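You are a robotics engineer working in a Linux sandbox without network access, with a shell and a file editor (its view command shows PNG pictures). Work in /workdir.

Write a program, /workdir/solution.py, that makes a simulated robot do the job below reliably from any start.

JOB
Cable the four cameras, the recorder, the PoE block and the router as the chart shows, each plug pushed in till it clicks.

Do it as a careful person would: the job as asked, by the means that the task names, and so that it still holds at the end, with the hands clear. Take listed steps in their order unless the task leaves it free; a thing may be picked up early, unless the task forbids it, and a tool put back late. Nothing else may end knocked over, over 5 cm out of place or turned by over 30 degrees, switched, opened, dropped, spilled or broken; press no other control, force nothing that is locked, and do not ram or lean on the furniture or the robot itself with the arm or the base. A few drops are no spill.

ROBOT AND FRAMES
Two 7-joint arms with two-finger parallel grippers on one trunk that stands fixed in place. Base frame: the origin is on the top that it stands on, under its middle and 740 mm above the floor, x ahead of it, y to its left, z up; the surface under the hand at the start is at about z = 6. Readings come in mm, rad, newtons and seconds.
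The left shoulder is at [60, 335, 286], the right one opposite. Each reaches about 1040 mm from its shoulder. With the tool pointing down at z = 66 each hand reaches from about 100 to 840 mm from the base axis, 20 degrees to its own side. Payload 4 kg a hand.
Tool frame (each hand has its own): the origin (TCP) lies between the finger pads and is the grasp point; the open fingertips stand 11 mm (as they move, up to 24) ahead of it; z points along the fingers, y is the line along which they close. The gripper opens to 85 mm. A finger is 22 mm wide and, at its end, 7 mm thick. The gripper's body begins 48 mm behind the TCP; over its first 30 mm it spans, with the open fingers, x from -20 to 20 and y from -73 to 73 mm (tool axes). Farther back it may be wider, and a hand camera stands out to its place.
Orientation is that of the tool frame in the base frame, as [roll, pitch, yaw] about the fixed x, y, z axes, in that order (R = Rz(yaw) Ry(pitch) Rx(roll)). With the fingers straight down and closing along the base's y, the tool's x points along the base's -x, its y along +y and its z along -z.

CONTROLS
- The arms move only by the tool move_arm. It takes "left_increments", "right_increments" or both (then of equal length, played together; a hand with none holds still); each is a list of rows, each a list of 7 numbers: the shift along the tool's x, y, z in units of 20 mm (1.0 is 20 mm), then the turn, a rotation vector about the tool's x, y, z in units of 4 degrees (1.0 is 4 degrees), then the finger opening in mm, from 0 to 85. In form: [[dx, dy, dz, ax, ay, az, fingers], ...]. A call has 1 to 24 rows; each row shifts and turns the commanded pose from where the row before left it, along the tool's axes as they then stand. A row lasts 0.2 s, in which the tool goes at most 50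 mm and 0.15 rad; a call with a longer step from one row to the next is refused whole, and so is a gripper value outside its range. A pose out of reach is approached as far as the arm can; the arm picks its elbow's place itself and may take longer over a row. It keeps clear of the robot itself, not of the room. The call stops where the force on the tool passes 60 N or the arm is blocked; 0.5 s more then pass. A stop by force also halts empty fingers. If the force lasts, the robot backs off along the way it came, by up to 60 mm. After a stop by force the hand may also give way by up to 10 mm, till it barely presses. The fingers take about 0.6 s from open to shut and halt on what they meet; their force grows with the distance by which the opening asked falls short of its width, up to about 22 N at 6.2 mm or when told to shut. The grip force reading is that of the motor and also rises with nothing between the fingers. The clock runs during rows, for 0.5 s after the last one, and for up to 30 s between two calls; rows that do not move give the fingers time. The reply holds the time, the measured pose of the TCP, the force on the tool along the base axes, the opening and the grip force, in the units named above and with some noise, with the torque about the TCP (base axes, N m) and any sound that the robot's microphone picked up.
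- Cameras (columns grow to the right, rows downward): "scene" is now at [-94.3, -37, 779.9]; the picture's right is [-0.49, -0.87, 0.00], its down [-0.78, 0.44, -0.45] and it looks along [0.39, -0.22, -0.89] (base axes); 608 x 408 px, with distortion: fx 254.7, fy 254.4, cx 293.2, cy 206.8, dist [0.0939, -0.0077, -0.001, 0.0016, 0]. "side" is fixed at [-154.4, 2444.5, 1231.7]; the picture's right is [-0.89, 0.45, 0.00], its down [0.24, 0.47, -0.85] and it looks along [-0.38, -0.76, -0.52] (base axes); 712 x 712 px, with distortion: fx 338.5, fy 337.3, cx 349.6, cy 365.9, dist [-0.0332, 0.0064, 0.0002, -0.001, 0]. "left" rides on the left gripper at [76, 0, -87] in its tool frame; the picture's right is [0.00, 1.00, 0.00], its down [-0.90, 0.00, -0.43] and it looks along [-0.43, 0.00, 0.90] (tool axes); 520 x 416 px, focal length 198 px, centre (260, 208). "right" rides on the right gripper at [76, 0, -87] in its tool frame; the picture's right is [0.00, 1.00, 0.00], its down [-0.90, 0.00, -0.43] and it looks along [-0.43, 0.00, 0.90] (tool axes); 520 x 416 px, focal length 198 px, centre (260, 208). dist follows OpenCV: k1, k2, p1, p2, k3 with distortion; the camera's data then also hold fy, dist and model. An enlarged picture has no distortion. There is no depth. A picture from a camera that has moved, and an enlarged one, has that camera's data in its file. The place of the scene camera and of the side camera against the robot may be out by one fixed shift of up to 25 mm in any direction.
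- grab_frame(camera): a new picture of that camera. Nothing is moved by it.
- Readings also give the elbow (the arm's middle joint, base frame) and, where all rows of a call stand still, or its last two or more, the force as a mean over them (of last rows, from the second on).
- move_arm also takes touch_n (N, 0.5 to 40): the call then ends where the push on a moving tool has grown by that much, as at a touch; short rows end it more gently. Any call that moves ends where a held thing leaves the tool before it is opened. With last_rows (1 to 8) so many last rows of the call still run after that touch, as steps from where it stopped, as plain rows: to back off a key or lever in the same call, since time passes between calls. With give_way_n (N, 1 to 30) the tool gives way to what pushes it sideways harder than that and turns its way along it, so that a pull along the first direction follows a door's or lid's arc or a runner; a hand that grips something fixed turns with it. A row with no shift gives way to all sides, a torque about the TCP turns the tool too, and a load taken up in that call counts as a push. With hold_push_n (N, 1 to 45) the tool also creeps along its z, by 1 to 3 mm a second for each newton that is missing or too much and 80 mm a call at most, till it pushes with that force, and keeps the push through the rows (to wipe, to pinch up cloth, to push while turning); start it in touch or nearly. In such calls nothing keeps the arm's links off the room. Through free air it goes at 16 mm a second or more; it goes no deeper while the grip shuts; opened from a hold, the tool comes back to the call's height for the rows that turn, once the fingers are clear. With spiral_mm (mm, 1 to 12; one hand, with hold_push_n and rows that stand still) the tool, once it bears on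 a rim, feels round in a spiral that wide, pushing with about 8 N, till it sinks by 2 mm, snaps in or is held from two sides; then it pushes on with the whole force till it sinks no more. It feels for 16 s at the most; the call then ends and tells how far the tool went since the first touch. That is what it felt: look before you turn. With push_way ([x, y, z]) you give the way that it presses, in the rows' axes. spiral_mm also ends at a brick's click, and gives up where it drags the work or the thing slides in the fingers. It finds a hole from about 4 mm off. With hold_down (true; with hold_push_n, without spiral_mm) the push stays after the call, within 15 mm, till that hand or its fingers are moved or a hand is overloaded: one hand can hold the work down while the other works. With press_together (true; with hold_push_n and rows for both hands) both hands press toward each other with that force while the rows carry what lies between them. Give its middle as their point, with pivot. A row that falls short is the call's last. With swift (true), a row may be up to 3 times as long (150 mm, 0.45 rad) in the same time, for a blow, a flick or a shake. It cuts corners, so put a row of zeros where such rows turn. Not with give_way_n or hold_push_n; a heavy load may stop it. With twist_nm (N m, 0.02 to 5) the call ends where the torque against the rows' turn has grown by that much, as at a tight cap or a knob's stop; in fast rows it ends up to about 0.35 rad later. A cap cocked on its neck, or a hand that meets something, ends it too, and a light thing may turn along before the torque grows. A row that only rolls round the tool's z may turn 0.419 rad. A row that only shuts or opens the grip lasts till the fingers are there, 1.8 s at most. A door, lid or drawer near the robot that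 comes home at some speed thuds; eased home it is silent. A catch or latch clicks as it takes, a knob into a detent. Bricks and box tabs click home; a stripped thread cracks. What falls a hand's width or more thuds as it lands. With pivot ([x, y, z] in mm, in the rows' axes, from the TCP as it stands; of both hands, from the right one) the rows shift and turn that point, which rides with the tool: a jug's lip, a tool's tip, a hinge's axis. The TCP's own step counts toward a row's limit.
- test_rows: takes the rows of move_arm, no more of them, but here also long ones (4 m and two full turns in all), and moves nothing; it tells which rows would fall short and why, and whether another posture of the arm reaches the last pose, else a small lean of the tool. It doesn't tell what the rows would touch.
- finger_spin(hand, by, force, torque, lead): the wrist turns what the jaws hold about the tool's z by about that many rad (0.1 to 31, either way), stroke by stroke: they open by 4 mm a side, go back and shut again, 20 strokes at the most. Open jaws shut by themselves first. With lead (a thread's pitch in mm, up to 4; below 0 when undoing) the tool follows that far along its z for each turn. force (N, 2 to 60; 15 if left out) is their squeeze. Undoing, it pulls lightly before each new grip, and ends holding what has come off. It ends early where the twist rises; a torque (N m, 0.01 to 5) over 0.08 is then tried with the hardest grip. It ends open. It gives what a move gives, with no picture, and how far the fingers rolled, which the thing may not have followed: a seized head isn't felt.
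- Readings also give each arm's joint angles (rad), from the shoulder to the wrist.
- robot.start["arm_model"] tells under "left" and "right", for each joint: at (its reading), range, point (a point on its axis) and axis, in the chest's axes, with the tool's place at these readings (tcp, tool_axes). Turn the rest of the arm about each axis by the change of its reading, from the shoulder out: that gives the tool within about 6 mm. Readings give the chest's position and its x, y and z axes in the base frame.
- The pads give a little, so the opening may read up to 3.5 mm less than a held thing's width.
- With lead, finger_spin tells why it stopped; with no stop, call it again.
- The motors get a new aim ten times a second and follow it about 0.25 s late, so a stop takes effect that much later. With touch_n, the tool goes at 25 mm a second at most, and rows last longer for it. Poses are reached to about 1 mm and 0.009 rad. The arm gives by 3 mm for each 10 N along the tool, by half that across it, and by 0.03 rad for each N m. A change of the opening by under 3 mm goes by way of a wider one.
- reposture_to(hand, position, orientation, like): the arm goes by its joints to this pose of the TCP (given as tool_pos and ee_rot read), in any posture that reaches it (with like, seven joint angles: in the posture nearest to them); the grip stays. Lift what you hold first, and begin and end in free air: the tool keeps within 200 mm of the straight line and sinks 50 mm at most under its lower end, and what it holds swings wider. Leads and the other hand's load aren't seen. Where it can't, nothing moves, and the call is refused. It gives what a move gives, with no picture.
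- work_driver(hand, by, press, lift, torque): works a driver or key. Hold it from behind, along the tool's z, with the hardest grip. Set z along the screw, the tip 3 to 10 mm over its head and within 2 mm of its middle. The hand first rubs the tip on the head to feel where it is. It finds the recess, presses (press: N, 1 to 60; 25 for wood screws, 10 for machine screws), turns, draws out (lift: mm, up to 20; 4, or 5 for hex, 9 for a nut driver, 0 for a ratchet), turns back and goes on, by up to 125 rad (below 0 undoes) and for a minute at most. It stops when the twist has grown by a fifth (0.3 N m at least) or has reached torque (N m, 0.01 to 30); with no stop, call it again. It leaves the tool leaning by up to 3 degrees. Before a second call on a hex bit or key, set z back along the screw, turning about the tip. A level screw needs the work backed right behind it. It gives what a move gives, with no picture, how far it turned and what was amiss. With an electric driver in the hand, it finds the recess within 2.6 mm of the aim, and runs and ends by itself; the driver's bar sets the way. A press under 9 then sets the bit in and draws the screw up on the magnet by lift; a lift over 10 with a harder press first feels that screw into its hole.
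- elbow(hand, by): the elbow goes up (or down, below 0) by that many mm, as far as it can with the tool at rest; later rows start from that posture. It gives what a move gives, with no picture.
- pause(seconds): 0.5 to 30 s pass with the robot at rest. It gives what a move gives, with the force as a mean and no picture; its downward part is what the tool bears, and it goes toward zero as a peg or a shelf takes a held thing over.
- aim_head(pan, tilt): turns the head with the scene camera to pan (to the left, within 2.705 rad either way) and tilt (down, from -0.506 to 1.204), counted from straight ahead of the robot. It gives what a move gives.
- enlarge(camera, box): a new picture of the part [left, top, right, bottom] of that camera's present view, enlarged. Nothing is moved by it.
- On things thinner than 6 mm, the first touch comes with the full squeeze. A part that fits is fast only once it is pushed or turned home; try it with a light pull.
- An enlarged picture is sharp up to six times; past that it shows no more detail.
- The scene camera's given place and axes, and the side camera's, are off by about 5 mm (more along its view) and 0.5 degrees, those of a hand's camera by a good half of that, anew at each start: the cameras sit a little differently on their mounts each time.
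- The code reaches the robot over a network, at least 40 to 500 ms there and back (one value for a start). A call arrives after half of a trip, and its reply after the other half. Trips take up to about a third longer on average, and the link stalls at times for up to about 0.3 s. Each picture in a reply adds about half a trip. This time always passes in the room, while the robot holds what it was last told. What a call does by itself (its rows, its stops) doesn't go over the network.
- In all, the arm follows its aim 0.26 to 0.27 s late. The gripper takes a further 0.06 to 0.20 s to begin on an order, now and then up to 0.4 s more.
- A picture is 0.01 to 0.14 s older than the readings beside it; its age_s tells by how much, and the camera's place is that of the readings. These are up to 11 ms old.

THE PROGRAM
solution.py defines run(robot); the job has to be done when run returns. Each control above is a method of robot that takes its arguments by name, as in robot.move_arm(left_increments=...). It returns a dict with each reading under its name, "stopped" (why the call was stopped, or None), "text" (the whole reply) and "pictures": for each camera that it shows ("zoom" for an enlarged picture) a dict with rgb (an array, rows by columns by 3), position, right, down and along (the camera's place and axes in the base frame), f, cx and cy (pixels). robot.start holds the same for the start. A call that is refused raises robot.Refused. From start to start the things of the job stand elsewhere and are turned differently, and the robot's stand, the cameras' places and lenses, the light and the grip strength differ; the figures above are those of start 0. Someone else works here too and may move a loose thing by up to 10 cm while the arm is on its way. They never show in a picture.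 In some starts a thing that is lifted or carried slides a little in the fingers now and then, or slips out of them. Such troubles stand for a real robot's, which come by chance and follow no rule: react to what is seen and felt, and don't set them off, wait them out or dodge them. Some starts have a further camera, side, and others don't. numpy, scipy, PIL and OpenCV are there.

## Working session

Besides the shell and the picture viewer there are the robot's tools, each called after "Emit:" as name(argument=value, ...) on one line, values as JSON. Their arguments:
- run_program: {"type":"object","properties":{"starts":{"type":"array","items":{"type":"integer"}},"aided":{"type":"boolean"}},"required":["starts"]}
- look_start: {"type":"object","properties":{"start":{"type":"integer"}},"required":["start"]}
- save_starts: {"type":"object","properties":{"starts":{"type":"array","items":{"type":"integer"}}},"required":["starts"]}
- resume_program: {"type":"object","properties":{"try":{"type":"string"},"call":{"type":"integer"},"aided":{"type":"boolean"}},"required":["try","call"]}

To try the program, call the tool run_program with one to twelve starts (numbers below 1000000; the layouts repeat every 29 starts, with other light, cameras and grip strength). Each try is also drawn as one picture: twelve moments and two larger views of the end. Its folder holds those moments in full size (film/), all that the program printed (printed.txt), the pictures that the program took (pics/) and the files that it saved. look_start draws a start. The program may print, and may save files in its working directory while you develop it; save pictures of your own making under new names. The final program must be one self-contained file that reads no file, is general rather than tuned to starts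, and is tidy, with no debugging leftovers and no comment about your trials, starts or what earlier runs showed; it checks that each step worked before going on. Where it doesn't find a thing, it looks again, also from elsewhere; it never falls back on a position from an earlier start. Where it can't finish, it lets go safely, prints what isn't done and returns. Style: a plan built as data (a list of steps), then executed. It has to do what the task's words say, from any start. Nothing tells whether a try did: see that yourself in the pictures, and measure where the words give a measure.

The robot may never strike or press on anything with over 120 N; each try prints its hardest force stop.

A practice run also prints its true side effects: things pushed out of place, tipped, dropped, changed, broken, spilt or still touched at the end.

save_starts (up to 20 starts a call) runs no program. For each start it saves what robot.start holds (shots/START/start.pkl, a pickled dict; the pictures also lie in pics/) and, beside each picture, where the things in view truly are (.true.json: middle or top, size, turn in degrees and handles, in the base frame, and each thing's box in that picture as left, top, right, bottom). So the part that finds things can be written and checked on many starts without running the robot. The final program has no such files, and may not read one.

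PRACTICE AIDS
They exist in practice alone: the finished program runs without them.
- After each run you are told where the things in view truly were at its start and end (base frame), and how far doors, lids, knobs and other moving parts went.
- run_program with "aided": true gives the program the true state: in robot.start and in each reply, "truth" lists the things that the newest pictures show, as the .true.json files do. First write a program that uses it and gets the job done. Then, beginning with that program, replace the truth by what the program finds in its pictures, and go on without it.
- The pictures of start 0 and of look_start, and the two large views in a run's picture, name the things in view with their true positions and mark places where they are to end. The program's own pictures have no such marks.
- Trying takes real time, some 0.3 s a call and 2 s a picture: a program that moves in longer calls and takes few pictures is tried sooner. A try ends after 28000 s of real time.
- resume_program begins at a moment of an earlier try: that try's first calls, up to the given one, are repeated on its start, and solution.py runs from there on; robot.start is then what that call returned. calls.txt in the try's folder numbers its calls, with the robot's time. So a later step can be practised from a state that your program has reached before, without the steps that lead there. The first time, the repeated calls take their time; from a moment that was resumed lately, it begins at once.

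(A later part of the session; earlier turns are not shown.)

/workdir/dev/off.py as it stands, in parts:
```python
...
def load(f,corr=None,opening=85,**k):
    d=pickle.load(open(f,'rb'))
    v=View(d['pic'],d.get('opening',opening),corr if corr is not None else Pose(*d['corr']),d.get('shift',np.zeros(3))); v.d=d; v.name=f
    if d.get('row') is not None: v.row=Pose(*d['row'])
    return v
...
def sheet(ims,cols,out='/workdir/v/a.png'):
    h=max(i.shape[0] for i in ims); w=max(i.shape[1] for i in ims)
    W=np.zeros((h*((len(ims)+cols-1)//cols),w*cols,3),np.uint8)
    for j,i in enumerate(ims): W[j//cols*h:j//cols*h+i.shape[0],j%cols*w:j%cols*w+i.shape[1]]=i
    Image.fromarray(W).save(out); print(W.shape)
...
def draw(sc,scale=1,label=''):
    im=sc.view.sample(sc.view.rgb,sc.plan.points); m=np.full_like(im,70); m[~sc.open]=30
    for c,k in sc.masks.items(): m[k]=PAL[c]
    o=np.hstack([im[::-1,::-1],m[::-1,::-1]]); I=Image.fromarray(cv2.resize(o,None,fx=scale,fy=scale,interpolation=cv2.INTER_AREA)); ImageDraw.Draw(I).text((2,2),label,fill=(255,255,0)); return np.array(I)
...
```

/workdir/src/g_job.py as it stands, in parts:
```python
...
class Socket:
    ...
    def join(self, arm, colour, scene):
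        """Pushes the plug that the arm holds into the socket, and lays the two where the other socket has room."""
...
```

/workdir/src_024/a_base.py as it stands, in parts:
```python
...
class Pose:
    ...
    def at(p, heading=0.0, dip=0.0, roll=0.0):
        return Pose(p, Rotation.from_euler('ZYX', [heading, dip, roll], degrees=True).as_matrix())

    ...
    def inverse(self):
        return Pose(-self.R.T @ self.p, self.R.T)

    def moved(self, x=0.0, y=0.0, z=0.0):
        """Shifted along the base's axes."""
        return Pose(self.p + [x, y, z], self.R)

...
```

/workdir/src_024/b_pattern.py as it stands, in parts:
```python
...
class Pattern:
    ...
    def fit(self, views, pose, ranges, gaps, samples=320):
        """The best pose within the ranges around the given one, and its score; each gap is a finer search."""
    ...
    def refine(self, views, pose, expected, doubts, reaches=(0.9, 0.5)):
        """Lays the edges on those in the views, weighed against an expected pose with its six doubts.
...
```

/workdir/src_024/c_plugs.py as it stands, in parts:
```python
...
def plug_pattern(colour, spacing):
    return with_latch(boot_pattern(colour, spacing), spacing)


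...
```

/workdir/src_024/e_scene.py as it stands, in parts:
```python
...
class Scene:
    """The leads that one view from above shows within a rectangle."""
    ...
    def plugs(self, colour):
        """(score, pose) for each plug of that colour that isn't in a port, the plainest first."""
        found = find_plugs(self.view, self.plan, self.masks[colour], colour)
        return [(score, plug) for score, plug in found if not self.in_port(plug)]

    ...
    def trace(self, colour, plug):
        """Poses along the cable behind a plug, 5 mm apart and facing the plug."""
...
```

View /workdir/v/a.png

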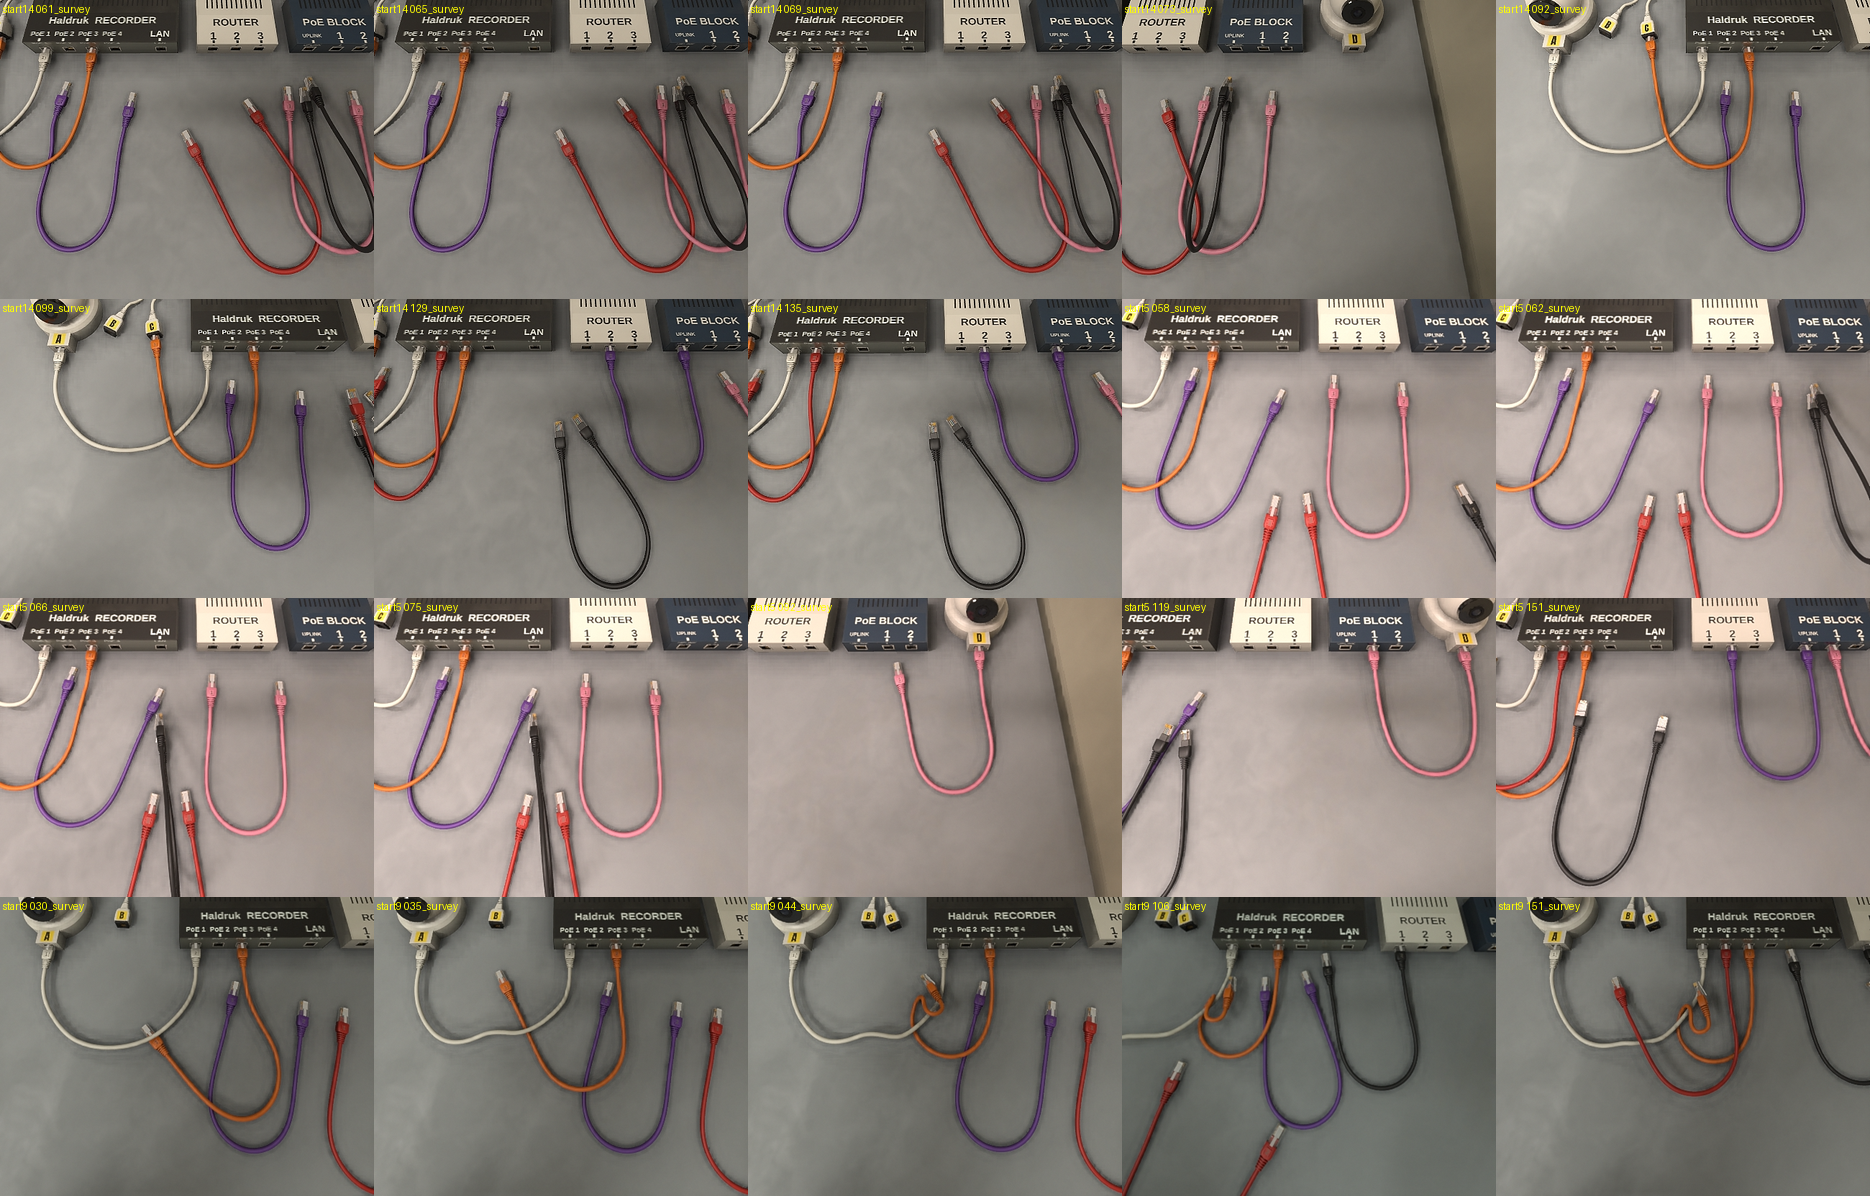

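```bash
cd /workdir && python3 - <<'E'
import glob,re
P={'camera A':204,'recorder PoE 1':0,'recorder PoE 2':-32,'recorder PoE 3':-64,'recorder LAN':-160,'router 1':-232,'router 2':-264,'PoE block uplink':-366,'PoE block 1':-404,'camera D':-530}
out=[]
for d in sorted(glob.glob('runs/026_start*')):
    way=None;seat=None;done=set();npoke=0
    for l in open(d+'/log.txt'):
        w=l.split()
        if w[1]=='way': way=[float(x) for x in re.findall(r'-?[\d.]+',' '.join(w[2:]))][:2]
        if w[1]=='SEATED':
            c=w[2];port=' '.join(w[3:])
            seat=(c,port,way) if c not in done and port in P else None; done.add(c)
        if w[1]=='plugs' and seat and w[2]==seat[0]:
            m=re.search(r'\(([\d.]+), <(\S+) (\S+) \S+ \| (\S+)',l)
            if m:
                s,x,y,h=map(float,m.groups()); out.append((seat[0],seat[1],d[14:],round(seat[2][0]),round(seat[2][1]-P[seat[1]]),round(x),round(y-P[seat[1]]),round(h),s))
            seat=None
for o in sorted(out): print(*o,end=' | ')
E
cat src/c_plugs.py src/b_pattern.py
```

```text
black recorder LAN 1 -42 -25 -131 -89 -40 0.73 | black recorder LAN 17 -42 -25 -131 -88 -40 0.76 | black recorder LAN 3 -42 -25 -130 -91 -35 0.73 | black recorder LAN 6 -42 -25 -37 -166 -22 0.69 | black router 1 0 -42 0 -53 124 21 0.76 | black router 1 11 -42 0 -53 125 22 0.74 | black router 1 23 -42 0 -56 135 22 0.71 | black router 1 4 -42 -25 -52 103 16 0.46 | black router 1 9 -42 0 -63 88 9 0.51 | orange recorder PoE 3 0 -42 25 -76 164 41 0.7 | orange recorder PoE 3 1 -42 0 -63 136 28 0.66 | orange recorder PoE 3 10 -42 25 -40 139 7 0.62 | orange recorder PoE 3 11 -42 25 -131 93 36 0.72 | orange recorder PoE 3 14 -42 25 -47 140 14 0.69 | orange recorder PoE 3 17 -42 0 -62 126 24 0.69 | orange recorder PoE 3 23 -42 0 -52 124 20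 0.69 | orange recorder PoE 3 3 -42 25 -60 139 28 0.66 | orange recorder PoE 3 4 -42 25 -132 93 35 0.72 | orange recorder PoE 3 5 -102 0 -66 143 18 0.64 | orange recorder PoE 3 6 -42 0 -50 122 19 0.65 | orange recorder PoE 3 9 -42 25 -124 116 41 0.66 | pink PoE block 1 1 -42 0 -59 -125 -21 0.6 | pink PoE block 1 23 -42 0 -62 -130 -24 0.6 | pink PoE block 1 3 -42 0 -52 -124 -21 0.59 | pink PoE block 1 9 -42 0 -52 -124 -21 0.61 | pink camera D 0 -42 0 -119 108 37 0.59 | pink camera D 10 -42 25 -58 139 27 0.54 | pink camera D 11 -72 0 -67 132 27 0.62 | pink camera D 14 -42 -25 -79 94 18 0.54 | pink camera D 17 -42 25 -62 150 26 0.61 | pink camera D 5 -42 -25 -42 110 13 0.59 | pink camera D 6 -42 -25 -40 111 14 0.58 | purple PoE block uplink 0 -42 0 -52 122 20 0.72 | purple PoE block uplink 11 -42 0 -52 124 20 0.69 | purple PoE block uplink 14 -42 0 -51 126 20 0.71 | purple PoE block uplink 17 -42 0 -50 126 21 0.67 | purple PoE block uplink 23 -42 0 -54 127 22 0.67 | purple PoE block uplink 3 -42 0 -54 123 21 0.67 | purple PoE block uplink 5 -42 -25 -52 123 19 0.68 | purple PoE block uplink 9 -42 -25 -50 122 19 0.7 | purple router 2 1 -42 0 -52 -125 -21 0.69 | purple router 2 10 -42 0 -49 -121 -20 0.67 | purple router 2 6 -42 0 -54 -123 -21 0.68 | red recorder PoE 2 0 -42 0 -69 121 24 0.7 | red recorder PoE 2 1 -42 0 -57 119 20 0.67 | red recorder PoE 2 10 -42 25 -77 154 35 0.65 | red recorder PoE 2 11 -42 0 -52 118 20 0.69 | red recorder PoE 2 14 -42 25 -51 139 36 0.71 | red recorder PoE 2 17 -42 25 -74 155 34 0.69 | red recorder PoE 2 23 -42 25 -60 143 30 0.7 | red recorder PoE 2 3 -42 0 -52 126 23 0.67 | red recorder PoE 2 4 -42 0 -135 69 34 0.7 | red recorder PoE 2 5 -72 50 -87 161 42 0.7 | red recorder PoE 2 6 -42 0 -106 136 44 0.68 | red recorder PoE 2 9 -42 0 -116 74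 17 0.65 | white camera A 0 -42 0 -51 -125 -21 0.65 | white camera A 1 -42 0 -50 -119 -19 0.65 | white camera A 10 -42 0 -58 -124 -21 0.67 | white camera A 14 -42 0 -51 -122 -20 0.64 | white camera A 4 -42 0 -57 -117 -19 0.66 | white camera A 6 -42 0 -51 -124 -21 0.69 | white recorder PoE 1 11 -42 0 -47 121 19 0.67 | white recorder PoE 1 17 -42 0 -47 132 8 0.69 | white recorder PoE 1 23 -42 25 -57 147 23 0.69 | white recorder PoE 1 3 -42 25 -61 142 29 0.73 | white recorder PoE 1 5 -42 -25 -102 -121 -33 0.76 | white recorder PoE 1 9 -42 0 -51 121 20 0.68 | 

# ---------------------------------------------------------------- the leads
# A plug's origin is in its middle.

TIP, SEATED = 22.3, 12.5   # the plug's tip, and how far that goes into a port
BOOT = -3.5                # the middle of the block that the fingers hold

# Each lead's colour against the bench's, as logarithms of red, green and blue, and the cue for its edges.
Colour = namedtuple('Colour', 'tint cue')
COLOURS = {'white': Colour((0.37, 0.34, 0.29), 2 * BRIGHT),
           'black': Colour((-1.0, -1.03, -1.06), -BRIGHT),
           'red': Colour((0.06, -0.78, -0.85), np.array([0.8, -0.4, -0.4])),
           'orange': Colour((0.25, -0.28, -0.79), np.array([0.7, 0.0, -0.7])),
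           'pink': Colour((0.33, -0.11, 0.01), np.array([1.6, -1.2, -0.4])),
           'purple': Colour((-0.35, -0.67, -0.14), np.array([0.2, -1.4, 1.2]))}
SHADES = (0, -0.25, -0.45)   # the bench itself, and shadows on it


def with_latch(pattern, spacing):
    pattern.edge((22.4, -2.6, 5.3), (22.4, 2.6, 5.3), -X, Z, BRIGHT, spacing / 2)
    for side in (1, -1):
        pattern.edge((12.3, side * 2.93, 5.5), (22, side * 2.93, 5.2), -side * Y, Z, BRIGHT, spacing)
        pattern.edge((11.9, side * 1.9, 5.6), (11.9, side * 2.7, 5.6), X, Z, BRIGHT, spacing / 2)
        pattern.edge((3.5, side * 1.6, 7.6), (11.5, side * 1.6, 5.9), -side * Y, Z, BRIGHT, spacing)
    return pattern.edge((2.7, -1.3, 7.6), (2.7, 1.3, 7.6), X, Z, BRIGHT, spacing / 3)


def with_ribs(pattern, cue, spacing):
    for side in (1, -1):
        pattern.edge((-11, side * 5.1, 0), (-22, side * 3.5, 0), -side * Y, Z, cue, spacing)
        pattern.edge((-25, side * 2.35, 0), (-33, side * 2.35, 0), -side * Y, Z, cue, spacing)
    return pattern


def boot_pattern(colour, spacing, half_width=6.6, top=4.8):
    """A plug's coloured part, which looks much the same whichever way up it lies."""
    cue, pattern = COLOURS[colour].cue, Pattern()
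    for side in (1, -1):
        pattern.edge((-7.5, side * half_width, top - 1.5), (3, side * half_width, top - 1.5), -side * Y, Z, cue, spacing * 0.7)
        pattern.edge((3.3, side * (half_width - 2), top), (3.3, side * (half_width - 0.6), top), -X, Z, cue, spacing / 4)
    return with_ribs(pattern, cue, spacing)


def plug_pattern(colour, spacing):
    return with_latch(boot_pattern(colour, spacing), spacing)


def held_pattern(colour):
    """What shows of a plug between the fingers, where its boot lies in their shade."""
    pattern = with_ribs(with_latch(Pattern(), 1.0), COLOURS[colour].cue, 2.5)
    for side in (1, -1):
        pattern.edge((3.3, side * 2.5, 4.8), (3.3, side * 5.0, 4.8), -X, Z, -BRIGHT, 0.6)
    return pattern


def lead_masks(view, plan):
    """Where on the plan each colour shows."""
    logs, shown = plan.of(view)
    coarse = max(1, round(1.5 / plan.grain))
    levels = np.clip((logs[::coarse, ::coarse] - 2.3) * 75, 0, 255).astype(np.uint8)
    bench = cv2.resize(cv2.medianBlur(levels, 41), logs.shape[1::-1]) / 75 + 2.3
    tints = {name: colour.tint for name, colour in COLOURS.items()}
    tints['black'] = np.log(0.28 + 17 / np.exp(bench))   # it stands out less where the bench is dim
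    offs = [logs - bench - tint for tint in (*SHADES, *tints.values())]
    misfits = [off.var(-1) / 0.06 ** 2 + off.mean(-1) ** 2 / 0.2 ** 2 for off in offs]
    nearest = np.argmin(misfits, 0)
    masks = {name: (nearest == index) & shown for index, name in enumerate(COLOURS, len(SHADES))}
    gleams = ndimage.binary_closing(masks['black'], iterations=round(2 / plan.grain))
    masks['black'] |= gleams & (nearest > 0) & (nearest < len(SHADES))
    return masks


def find_plugs(view, plan, mask, colour):
    """(score, pose) for each plug of that colour that lies on the plan, the plainest first."""
    solid = ndimage.binary_fill_holes(ndimage.binary_closing(mask, iterations=2))
    width = ndimage.distance_transform_edt(solid) * plan.grain
    peaks = np.argwhere((width == ndimage.maximum_filter(width, round(11 / plan.grain))) & (width > 3.5) & (width < 10))
    pattern, tried, found = plug_pattern(colour, 2.0), [], []
    for peak in sorted(peaks, key=lambda cell: -width[tuple(cell)]):
        middle = plan.points[tuple(peak)]
        if len(tried) == 8 or any(np.linalg.norm(middle - other) < 7 for other in tried):
            continue
        tried.append(middle)
        guesses = [Pose.at(middle, heading).ahead(-BOOT) for heading in range(0, 360, 10)]
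        guesses.sort(key=lambda pose: -pattern.scores([view], pose, np.zeros((1, 6)), 2.0)[0])
        other = next(pose for pose in guesses if abs(wrapped(pose.heading - guesses[0].heading)) > 35)
        found.append(max((pattern.fit([view], guess, (5, 4, 0, 0, 0, 15), (1.8, 1.1), 96)[::-1]
                          for guess in (guesses[0], other)), key=lambda entry: entry[0]))
    plugs = []
    for score, pose in sorted(found, key=lambda entry: -entry[0]):
        flanks = min(plan.value(solid, pose(grid((-8, 1), y))).mean() for y in ((3, 6), (-5, -2)))
        cable = plan.value(solid, pose(grid((-40, -12), (-1, 2)))).mean()
        apart = all((np.abs(other.inverse()(pose(BOOT * X))[:2]) > (36, 8)).any() for _, other in plugs)
        if score > 0.3 and flanks > (0.3 if score > 0.5 else 0.55) and cable > 0.4 and apart:
            plugs.append((score, pose))
    return plugs


def grid(x, y):
    """Level points, 1 mm apart, over the two ranges."""
    return np.stack(np.meshgrid(np.arange(*x), np.arange(*y), [0]), -1).reshape(-1, 3)


BRIGHT = np.array([1.0, 1.0, 1.0]) / 3
YELLOW = np.array([0.5, 0.5, -1.0])
BLUE = np.array([-1.0, 0.0, 1.0])


class Pattern:
    """The edges of a thing, each with the change of colour that one expects when crossing it inwards."""

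    def __init__(self):
        self.points, self.inward, self.facing, self.cues = (np.zeros((0, 3)) for _ in range(4))

    def edge(self, start, end, inward, facing, cue, spacing):
        n = max(2, round(np.linalg.norm(np.subtract(end, start)) / spacing))
        points = start + np.outer((np.arange(n) + 0.5) / n, np.subtract(end, start))
        self.points = np.vstack([self.points, points])
        self.inward = np.vstack([self.inward, np.tile(inward, (n, 1))])
        self.facing = np.vstack([self.facing, np.tile(facing, (n, 1))])
        self.cues = np.vstack([self.cues, np.tile(cue, (n, 1))])
        return self

    def panel(self, x, y, z, cue, spacing, sides='+-lr'):
        """A rectangle on top (z is a number) or in front (x is a number); the other two are ranges.

        Its sides are l and r along y, and + and - along the other range.
        """
        on_top = np.ndim(z) == 0
        way, facing, span = (X, Z, x) if on_top else (Z, -X, z)
        level = Z * z if on_top else X * x
        for side, value, inward in (('-', span[0], way), ('+', span[1], -way)):
            if side in sides:
                self.edge(level + way * value + Y * y[0], level + way * value + Y * y[1], inward, facing, cue, spacing)
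        for side, value, inward in (('r', y[0], Y), ('l', y[1], -Y)):
            if side in sides:
                self.edge(level + Y * value + way * span[0], level + Y * value + way * span[1], inward, facing, cue, spacing)
        return self

    def scores(self, views, pose, changes, gap):
        """How well the views agree, from -1 to 1, with the pose changed by each (x, y, z, roll, dip, heading)."""
        middle = self.points.mean(0)
        turns = pose.R @ Rotation.from_rotvec(np.radians(changes[:, 3:])).as_matrix()
        middles = pose(middle + changes[:, :3])[:, None]
        total = np.zeros(len(changes))
        for view in views:
            sight = pose.inverse()(view.camera.p) - self.points
            seen = (sight * self.facing).sum(1) > 0.1 * np.linalg.norm(sight, axis=1)
            if not seen.any():
                continue
            pixel = np.linalg.norm(sight, axis=1).mean() / view.f
            image = view.logs(max(0.6, 0.5 * gap / pixel))
            inner, outer = (middles + (self.points - middle + side * gap * self.inward)[seen] @ turns.transpose(0, 2, 1)
                            for side in (1, -1))
            step = ((view.sample(image, inner) - view.sample(image, outer)) * self.cues[seen]).sum(-1)
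            total += (step / (np.abs(step) + 0.2) * view.shows(inner)).mean(1)
        return total / len(views)

    def changed(self, pose, change):
        middle = self.points.mean(0)
        swing = Rotation.from_rotvec(np.radians(change[3:])).as_matrix()
        return pose * Pose(middle + change[:3] - swing @ middle, swing)

    def fit(self, views, pose, ranges, gaps, samples=320):
        """The best pose within the ranges around the given one, and its score; each gap is a finer search."""
        random = np.random.default_rng(0)
        ranges = np.array(ranges, float)
        size = self.points.var(0)
        per_mm = np.append(np.ones(3), np.degrees(1 / np.sqrt(size.sum() - size + 1)))
        changes = random.uniform(-ranges, ranges, (samples * 5, 6))
        for gap in gaps:
            for spread in (0.8, 0.5, 0.3, 0.15):
                best = changes[np.argsort(-self.scores(views, pose, changes, gap))[:samples // 16]]
                noise = random.normal(0, np.minimum(ranges / 2, gap * per_mm) * spread, (samples, 6))
                noise[::16] = 0
                changes = np.clip(np.repeat(best, 16, 0) + noise, -ranges, ranges)
        scores = self.scores(views, pose, changes, gaps[-1])
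        best = changes[np.argsort(-scores)[:12]]
        alike = (np.abs(best - best[0]) < gaps[-1] * per_mm).all(1)
        return self.changed(pose, best[alike].mean(0)), scores.max()

    def edges_seen(self, view, pose, reach):
        """For the points whose edge shows within reach: their indices, pixels, and the edge's normal in mm a pixel."""
        steps = np.linspace(-reach, reach, 25)
        lines = pose(self.points[:, None] + steps[:, None] * self.inward[:, None])
        colours = np.exp(view.sample(view.logs(0.7), lines))
        slopes = np.gradient((colours / colours.mean(1, keepdims=True) * self.cues[:, None]).sum(-1), axis=1)
        weights = np.maximum(slopes - 0.6 * slopes.max(1, keepdims=True), 0) + 1e-9
        offsets = weights @ steps / weights.sum(1)
        sight = pose.inverse()(view.camera.p) - self.points
        good = np.flatnonzero((np.maximum(slopes, 0).sum(1) > 0.12) & (slopes.sum(1) > 0.06) & view.shows(lines[:, 12])
                              & (weights @ steps ** 2 / weights.sum(1) - offsets ** 2 < (reach / 3) ** 2)
                              & ((sight * self.facing).sum(1) > 0.1 * np.linalg.norm(sight, axis=1)))
        points = (self.points + offsets[:, None] * self.inward)[good]
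        pixels = view.project(pose(points))
        along = view.project(pose(points + np.cross(self.inward, self.facing)[good])) - pixels
        normals = along[:, ::-1] * [1, -1] / np.linalg.norm(along, axis=1, keepdims=True)
        return good, pixels, normals * np.linalg.norm(sight[good], axis=1, keepdims=True) / view.f

    def refine(self, views, pose, expected, doubts, reaches=(0.9, 0.5)):
        """Lays the edges on those in the views, weighed against an expected pose with its six doubts.

        Gives the pose, and the share of the edges that agree with it.
        """
        middle = self.points.mean(0)

        def misses(change):
            moved = self.changed(pose, change)
            off = expected.inverse() * moved
            turned = np.degrees(Rotation.from_matrix(off.R).as_rotvec())
            edges = [((view.project(moved(self.points[good])) - pixels) * normals).sum(1) / 0.2
                     for view, (good, pixels, normals) in zip(views, seen)]
            edges = np.concatenate(edges)
            return np.concatenate([np.append(off(middle) - middle, turned) / doubts, edges / (1 + edges ** 2) ** 0.25])

        for reach in reaches:
            seen = [self.edges_seen(view, pose, reach) for view in views]
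            result = least_squares(misses, np.zeros(6))
            pose = self.changed(pose, result.x)
        return pose, (np.abs(result.fun[6:]) < 1).sum() / (len(self.points) * len(views))
```

```bash
cd /workdir && cat dev/off.py dev/t_ev.py | head -90; ls dev
```

```text
import sys,pickle,glob,json,os
sys.path.insert(0,'/workdir')
import numpy as np
np.set_printoptions(precision=2,suppress=True,linewidth=170)
src=''.join(open(f'/workdir/src/{p}.py').read() for p in os.environ.get('PARTS','a_base b_pattern c_things c_plugs c_sockets d_arm').split())
exec(compile(src,'parts','exec'))
def note(*a): 
    if VERB[0]: print(*a)
VERB=[False]
def load(f,corr=None,opening=85,**k):
    d=pickle.load(open(f,'rb'))
    v=View(d['pic'],d.get('opening',opening),corr if corr is not None else Pose(*d['corr']),d.get('shift',np.zeros(3))); v.d=d; v.name=f
    if d.get('row') is not None: v.row=Pose(*d['row'])
    return v
from PIL import Image, ImageDraw
def cal_run(r,h,row):
    vs=[load(f'/workdir/runs/{r}/{h}_cal{i}.pkl',Pose()) for i in range(4)]
    px=[find_marks(v,row) for v in vs]
    def un(x): return Pose(x[:3],Rotation.from_rotvec(np.radians(x[3:6])).as_matrix()),Pose.at([*x[6:8],x[9]],x[8])
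    def mis(x):
        c,P=un(x); out=[x[:3]/3,x[3:6]/.3,x[9:]/1.5]
        for v,p in zip(vs,px):
            v.camera=v.given*c; out.append((v.project(P(RECORDER_MARKS))-p).ravel()/.15)
        return np.concatenate(out)
    return un(least_squares(mis,[0]*6+[*row.p[:2],0,0]).x)
def patch(v,frame,o,ex,ey,w,h,res,step=5,label=''):
    """ortho patch; o = local point at top-left, ex/ey unit local directions"""
    i,j=np.meshgrid(np.arange(int(w/res)),np.arange(int(h/res)))
    o,ex,ey=map(lambda a:np.array(a,float),(o,ex,ey))
    P=frame(o+i[...,None]*res*ex+j[...,None]*res*ey)
    I=Image.fromarray(v.sample(v.rgb,P)); d=ImageDraw.Draw(I)
    for t in np.arange(-1000,1000,1.0):
        u=(t-o@np.abs(ex))*ex.sum()/res
        if 0<=u<I.width:
            d.line([u,0,u,3 if t%step else 8],fill=(255,0,0))
            if t%step==0: d.text((u+2,8),'%g'%t,fill=(255,0,0))
        u=(t-o@np.abs(ey))*ey.sum()/res
        if 0<=u<I.height:
            d.line([0,u,3 if t%step else 8,u],fill=(255,0,0))
            if t%step==0: d.text((10,u-5),'%g'%t,fill=(255,0,0))
    d.text((30,I.height-12),label,fill=(0,255,0))
    return np.array(I)
def sheet(ims,cols,out='/workdir/v/a.png'):
    h=max(i.shape[0] for i in ims); w=max(i.shape[1] for i in ims)
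    W=np.zeros((h*((len(ims)+cols-1)//cols),w*cols,3),np.uint8)
    for j,i in enumerate(ims): W[j//cols*h:j//cols*h+i.shape[0],j%cols*w:j%cols*w+i.shape[1]]=i
    Image.fromarray(W).save(out); print(W.shape)
exec(compile(open('/workdir/src/e_scene.py').read(),'scene','exec'))
PAL={'white':(255,255,255),'black':(0,255,0),'red':(255,0,0),'orange':(255,160,0),'pink':(255,150,220),'purple':(120,0,255)}
def draw(sc,scale=1,label=''):
    im=sc.view.sample(sc.view.rgb,sc.plan.points); m=np.full_like(im,70); m[~sc.open]=30
    for c,k in sc.masks.items(): m[k]=PAL[c]
    o=np.hstack([im[::-1,::-1],m[::-1,::-1]]); I=Image.fromarray(cv2.resize(o,None,fx=scale,fy=scale,interpolation=cv2.INTER_AREA)); ImageDraw.Draw(I).text((2,2),label,fill=(255,255,0)); return np.array(I)
def whole(files,scale=1.0,label=''):
    vs=[load(f) for f in files]; row=vs[0].row
    pl=Plan(row.p[:2]+(-330,-650),row.p[:2]+(90,330),5,1/scale); out=np.zeros(pl.points.shape,np.uint8); best=np.full(pl.points.shape[:2],1e9)
    for v in vs:
        d=np.abs(pl.points[...,1]-v.camera.p[1])+1e6*~v.shows(pl.points); k=(d<best)&(d<1e6); out[k]=v.sample(v.rgb,pl.points)[k]; best[k]=d[k]
    I=Image.fromarray(out[::-1,::-1]); ImageDraw.Draw(I).text((2,2),label,fill=(255,255,0)); return np.array(I)
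exec(open('/workdir/dev/off.py').read())
import time
from multiprocessing import Pool
def one(f):
    v=load(f); T=v.d['truth']
    if not T: return []
    if 'survey' in f: m=v.tool.p-(45,0,290); sc=Scene(v,v.row,m[:2]-(190,250),m[:2]+(190,250),1.0); cols=os.environ.get('COLS',' '.join(COLOURS)).split()
    else: m=Pose(*v.d['guess'])([-20,0,0]); sc=Scene(v,v.row,m[:2]-85,m[:2]+85,0.5); cols=[f.split('_')[-1][:-4]]
    out=[]
    for c in cols:
        det=sc.plugs(c); used=set()
        for t in T:
            if t['name'].endswith(c+' patch plug'):
                p=Pose.at(t['centre'],t['yaw']+90); r=v.row.inverse()(p.p)
                near=[i for i,(s,q) in enumerate(det) if np.linalg.norm((q.p-p.p)[:2])<10]
                used|=set(near)
                ext=p(grid((-45,25),(-8,9)))
                inside=(ext[:,:2]>sc.plan.low).all() and (ext[:,:2]<sc.plan.points[-1,-1,:2]).all() and v.shows(ext).all()
                if r[0]>-22 or not inside or t['centre'][2]>20: continue
                if near: s,q=det[near[0]]; out.append(('hit' if abs(wrapped(2*(q.heading-p.heading)))<50 else 'rev',s,c,f,p))
                else: out.append(('miss',0,c,f,p))
        out+=[('false',s,c,f,q) for i,(s,q) in enumerate(det) if i not in used and c!='pink']
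    return [(*o[:4],patch(v,o[4],(32,18,0),(0,-1,0),(-1,0,0),36,72,0.5,1000)) for o in out]
if __name__=='__main__':
    fs=sorted(glob.glob(sys.argv[1]))[::int(sys.argv[2])]; t=time.time()
    res=sum(Pool(2).map(one,fs),[])
    from collections import Counter
    print(len(fs),Counter((r[0],r[1]>PLAIN) for r in res),time.time()-t)
    bad=sorted([r for r in res if r[0]!='hit' and (r[0]!='false' or r[1]>.33) or r[0]=='hit' and r[1]<PLAIN],key=lambda r:(r[0],r[2]))
    ims=[]
    for r in bad[:88]:
b.sh
ba.py
build.sh
cal4.npy
fake.py
g_job_old.txt
geo.py
kin.py
lay.py
lg.sh
lib0.py
lib1.py
lint.py
mont.py
off.py
pm.py
pp.sh
rows.pkl
sm.sh
sv.py
t1.py
t2.py
t_a.py
t_b.py
t_cal.py
t_det.py
t_ev.py
t_flip.py
t_join.py
t_lay.py
t_lay2.py
t_left.py
t_pivot.py
t_ray.py
t_reach.py
t_row.py
t_sock.py
t_stack.py
t_tri.py
t_why.py
tr.py
wh.py
```

```bash
cd /workdir && cat > dev/t_ins.py <<'E'
exec(open('/workdir/dev/off.py').read())
from multiprocessing import Pool
def one(f):
    b=load(f); n=int(f.split('/')[-1][:3]); c=f.split('_')[-1][:-4]
    a=load(f.rsplit('/',1)[0]+'/%03d_above_%s.pkl'%(n-1,c)); near=Pose(*b.d['guess'])
    T=[t for t in b.d['truth'] if t['name'].endswith(c+' patch plug')]
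    if not T: return None
    t=min(T,key=lambda t:np.linalg.norm(t['centre']-near.p)); true=Pose.at(t['centre'],t['yaw']+90)
    views=[a,b]; pattern=plug_pattern(c,1.2)
    plug,score=pattern.fit(views,near.moved(z=3),(5,4,6,15,15,8),(1.5,0.7))
    plug,share=pattern.refine(views,plug,plug,(5,5,5,10,10,10))
    return f[14:],true.inverse()(near.p),true.inverse()(plug.p),true.p[2],score,share,true.inverse()(Pose(*a.d['guess']).p)
if __name__=='__main__':
    R=[r for r in Pool(2).map(one,sorted(glob.glob(sys.argv[1]))) if r]
    pickle.dump(R,open('/tmp/ins.pkl','wb'))
    for r in R:
        if np.abs(r[2]).max()>3.3 or r[4]<0.52: print(r[0],r[1],r[2],r[3],round(r[4],2),round(r[5],2),r[6])
    print(len(R))
E
time python3 dev/t_ins.py 'runs/026*/*behind*'
```

```text
14/064_behind_black.pkl [ 7.48 15.65 -2.  ] [ 8.77 13.59  9.42] 7.0 0.35 0.3 [-1.65  0.49 -2.  ]
14/068_behind_black.pkl [ 5.69 14.42 -2.  ] [ 5.   10.81  4.92] 7.0 0.31 0.22 [17.79 16.15 -2.  ]
14/072_behind_black.pkl [ 3.98  7.03 -2.  ] [ 6.11  5.08 -1.26] 7.0 0.27 0.19 [-0.6  0.4 -2. ]
14/102_behind_red.pkl [-0.02  0.78 -3.  ] [ 0.16  0.05 -1.55] 8.0 0.51 0.49 [-0.13  0.23 -3.  ]
14/131_behind_black.pkl [ 9.44  1.55 -2.  ] [ 6.66 -0.16  6.05] 7.0 0.37 0.34 [ 0.13  0.1  -2.  ]
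14/134_behind_black.pkl [ 0.49  0.07 -2.  ] [ 1.4  -0.48 -1.33] 7.0 0.42 0.4 [-0.54 -0.33 -2.  ]
14/137_behind_black.pkl [ 9.63  1.27 -2.  ] [11.93  0.25 -3.29] 7.0 0.38 0.29 [ 0.11 -0.97 -2.  ]
23/093_behind_black.pkl [-0.74 -1.31  0.  ] [-0.81 -1.9   1.92] 5.0 0.5 0.42 [-0.21 -0.05  0.  ]
5/065_behind_black.pkl [ 3.13  5.45 -2.  ] [ 7.44  0.61 -1.76] 7.0 0.27 0.09 [-1.17 -0.76 -2.  ]
5/074_behind_black.pkl [ 2.71 18.2  -2.  ] [ 1.11 17.96 11.52] 7.0 0.32 0.23 [ 1.97 18.47 -2.  ]
5/079_behind_black.pkl [ 1.93 19.13 -2.  ] [ 1.36 16.84  6.64] 7.0 0.34 0.22 [ 1.14  6.91 -2.  ]
6/097_behind_black.pkl [-8.74 -0.81  0.  ] [-8.33 -0.52 11.48] 5.0 0.46 0.31 [-0.17  0.76  0.  ]
6/101_behind_black.pkl [-10.    -0.96   0.  ] [-9.17 -0.99 16.14] 5.0 0.45 0.34 [-9.26 -0.98  0.  ]
6/105_behind_black.pkl [-8.75 -0.77  0.  ] [-8.67 -0.45 11.85] 5.0 0.47 0.31 [0.07 0.5  0.  ]
6/109_behind_black.pkl [-9.72 -0.87  0.  ] [-9.66 -0.75 17.35] 5.0 0.45 0.37 [-9.14 -0.82  0.  ]
9/046_behind_orange.pkl [  1.55   2.08 -13.  ] [ 0.42  2.36 -6.46] 18.0 0.35 0.17 [  5.08   5.85 -13.  ]
9/082_behind_black.pkl [-0.07  0.13  0.  ] [-0.06 -1.73 -0.22] 5.0 0.52 0.34 [-1.17 -0.32  0.  ]
9/127_behind_orange.pkl [  0.5    1.31 -13.  ] [-0.16  2.08 -5.26] 18.0 0.35 0.21 [  6.17   5.03 -13.  ]
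9/133_behind_orange.pkl [  2.42   2.95 -24.  ] [  1.    2.4 -14.7] 29.0 0.28 0.12 [  6.16   3.23 -24.  ]
9/136_behind_orange.pkl [  2.79   2.94 -24.  ] [  2.     2.04 -15.16] 29.0 0.27 0.16 [  6.07   3.56 -24.  ]
9/148_behind_red.pkl [  1.48  -0.92 -25.  ] [ 10.98  -0.97 -16.12] 30.0 0.39 0.26 [  2.5  -0.7 -25. ]
213
real	1m8.272s
user	2m3.350s
sys	0m7.935s
```

```bash
cd /workdir && grep -B8 "cannot be laid\|no hand reaches" runs/026_start{14,5,10}/log.txt | grep "inspect\|pick\|TROUBLE" | sed 's/runs.026_start//; s/log.txt//' | cut -c1-130; cat > dev/t_tr.py <<'E'
exec(open('/workdir/dev/off.py').read())
ims=[]
for a in sys.argv[1:]:
    r,s,n=a.split(':'); f=glob.glob(f'/workdir/runs/{r}_start{s}/{int(n):03d}_*')[0]; v=load(f); c=f.split('_')[-1][:-4]
    g=Pose(*v.d['guess']); m=g([-20,0,0]); sc=Scene(v,v.row,m[:2]-85,m[:2]+85,0.5)
    im=draw(sc,1,a); I=Image.fromarray(im); d=ImageDraw.Draw(I); n=sc.open.shape[0]
    def px(p): i,j=(p[:2]-sc.plan.low)/0.5; return n-j,n-i
    for s_,p in sc.plugs(c):
        d.line([px(p(-22*X)),px(p(22*X))],fill=(0,255,255)); d.text(px(p(26*X)),'%.2f'%s_,fill=(255,255,0))
        for q in sc.trace(c,p): x,y=px(q.p); d.ellipse([x-1,y-1,x+1,y+1],fill=(255,255,0))
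    ims.append(np.array(I))
sheet(ims,3)
E
python3 dev/t_tr.py 026:14:63 026:14:130 026:14:133 026:5:73 026:5:78 026:6:96 026:9:81 026:14:59 026:5:64
```

```text
14/- 833.5 pick 3.44 recorder LAN <-74.7 -351.5 5.0 | 6.9 -0.0 0.0> True ('right', 0)
14/- 844.3 inspect black <-59.7 -359.0 16.4 | 2.0 7.5 -29.5> 0.35 0.3 0.17
14/: 844.3 TROUBLE the black plug cannot be laid elsewhere
14/-1767.9 pick 0.12 router 1 <-110.1 -226.4 5.0 | 34.1 -0.0 0.0> True ('right', 0)
14/-1778.0 inspect black <-115.6 -230.0 13.0 | 34.8 14.9 5.2> 0.37 0.34 0.09
14/:1778.0 TROUBLE the black plug cannot be laid elsewhere
14/-1815.4 pick 0.75 recorder LAN <-120.5 -194.9 5.0 | 5.8 -0.0 0.0> True ('right', 0)
14/-1825.3 inspect black <-122.5 -195.0 5.7 | 6.4 13.0 1.6> 0.42 0.4 0.14
14/:1825.3 TROUBLE the black plug cannot be laid elsewhere
5/- 917.8 pick 3.12 recorder LAN <-108.4 -164.3 4.3 | -1.3 -0.0 0.0> True ('right', 0)
5/- 942.0 inspect black <-109.0 -163.5 17.9 | 7.2 35.4 19.6> 0.32 0.23 0.06
5/: 942.0 TROUBLE the black plug cannot be laid elsewhere
5/-1007.4 pick 7.12 recorder LAN <-120.0 -165.0 4.3 | 6.4 -0.0 0.0> True ('right', 0)
5/-1014.2 inspect black <-110.1 -163.9 13.0 | 5.3 10.1 10.9> 0.34 0.22 0.2
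5/:1014.2 TROUBLE the black plug cannot be laid elsewhere
10/-1608.6 pick 4.0 router 1 <-118.8 -583.2 4.6 | -17.4 -0.0 0.0> True None
10/:1608.6 TROUBLE no hand reaches the black plug
10/-1652.1 pick 7.5 router 1 <-118.4 -583.3 4.6 | -17.5 -0.0 0.0> False None
10/:1652.1 TROUBLE no hand reaches the black plug
10/-1706.3 pick 8.0 router 1 <-118.6 -583.2 4.6 | -17.4 -0.0 0.0> True None
10/:1706.3 TROUBLE no hand reaches the black plug
(1020, 2046, 3)
```

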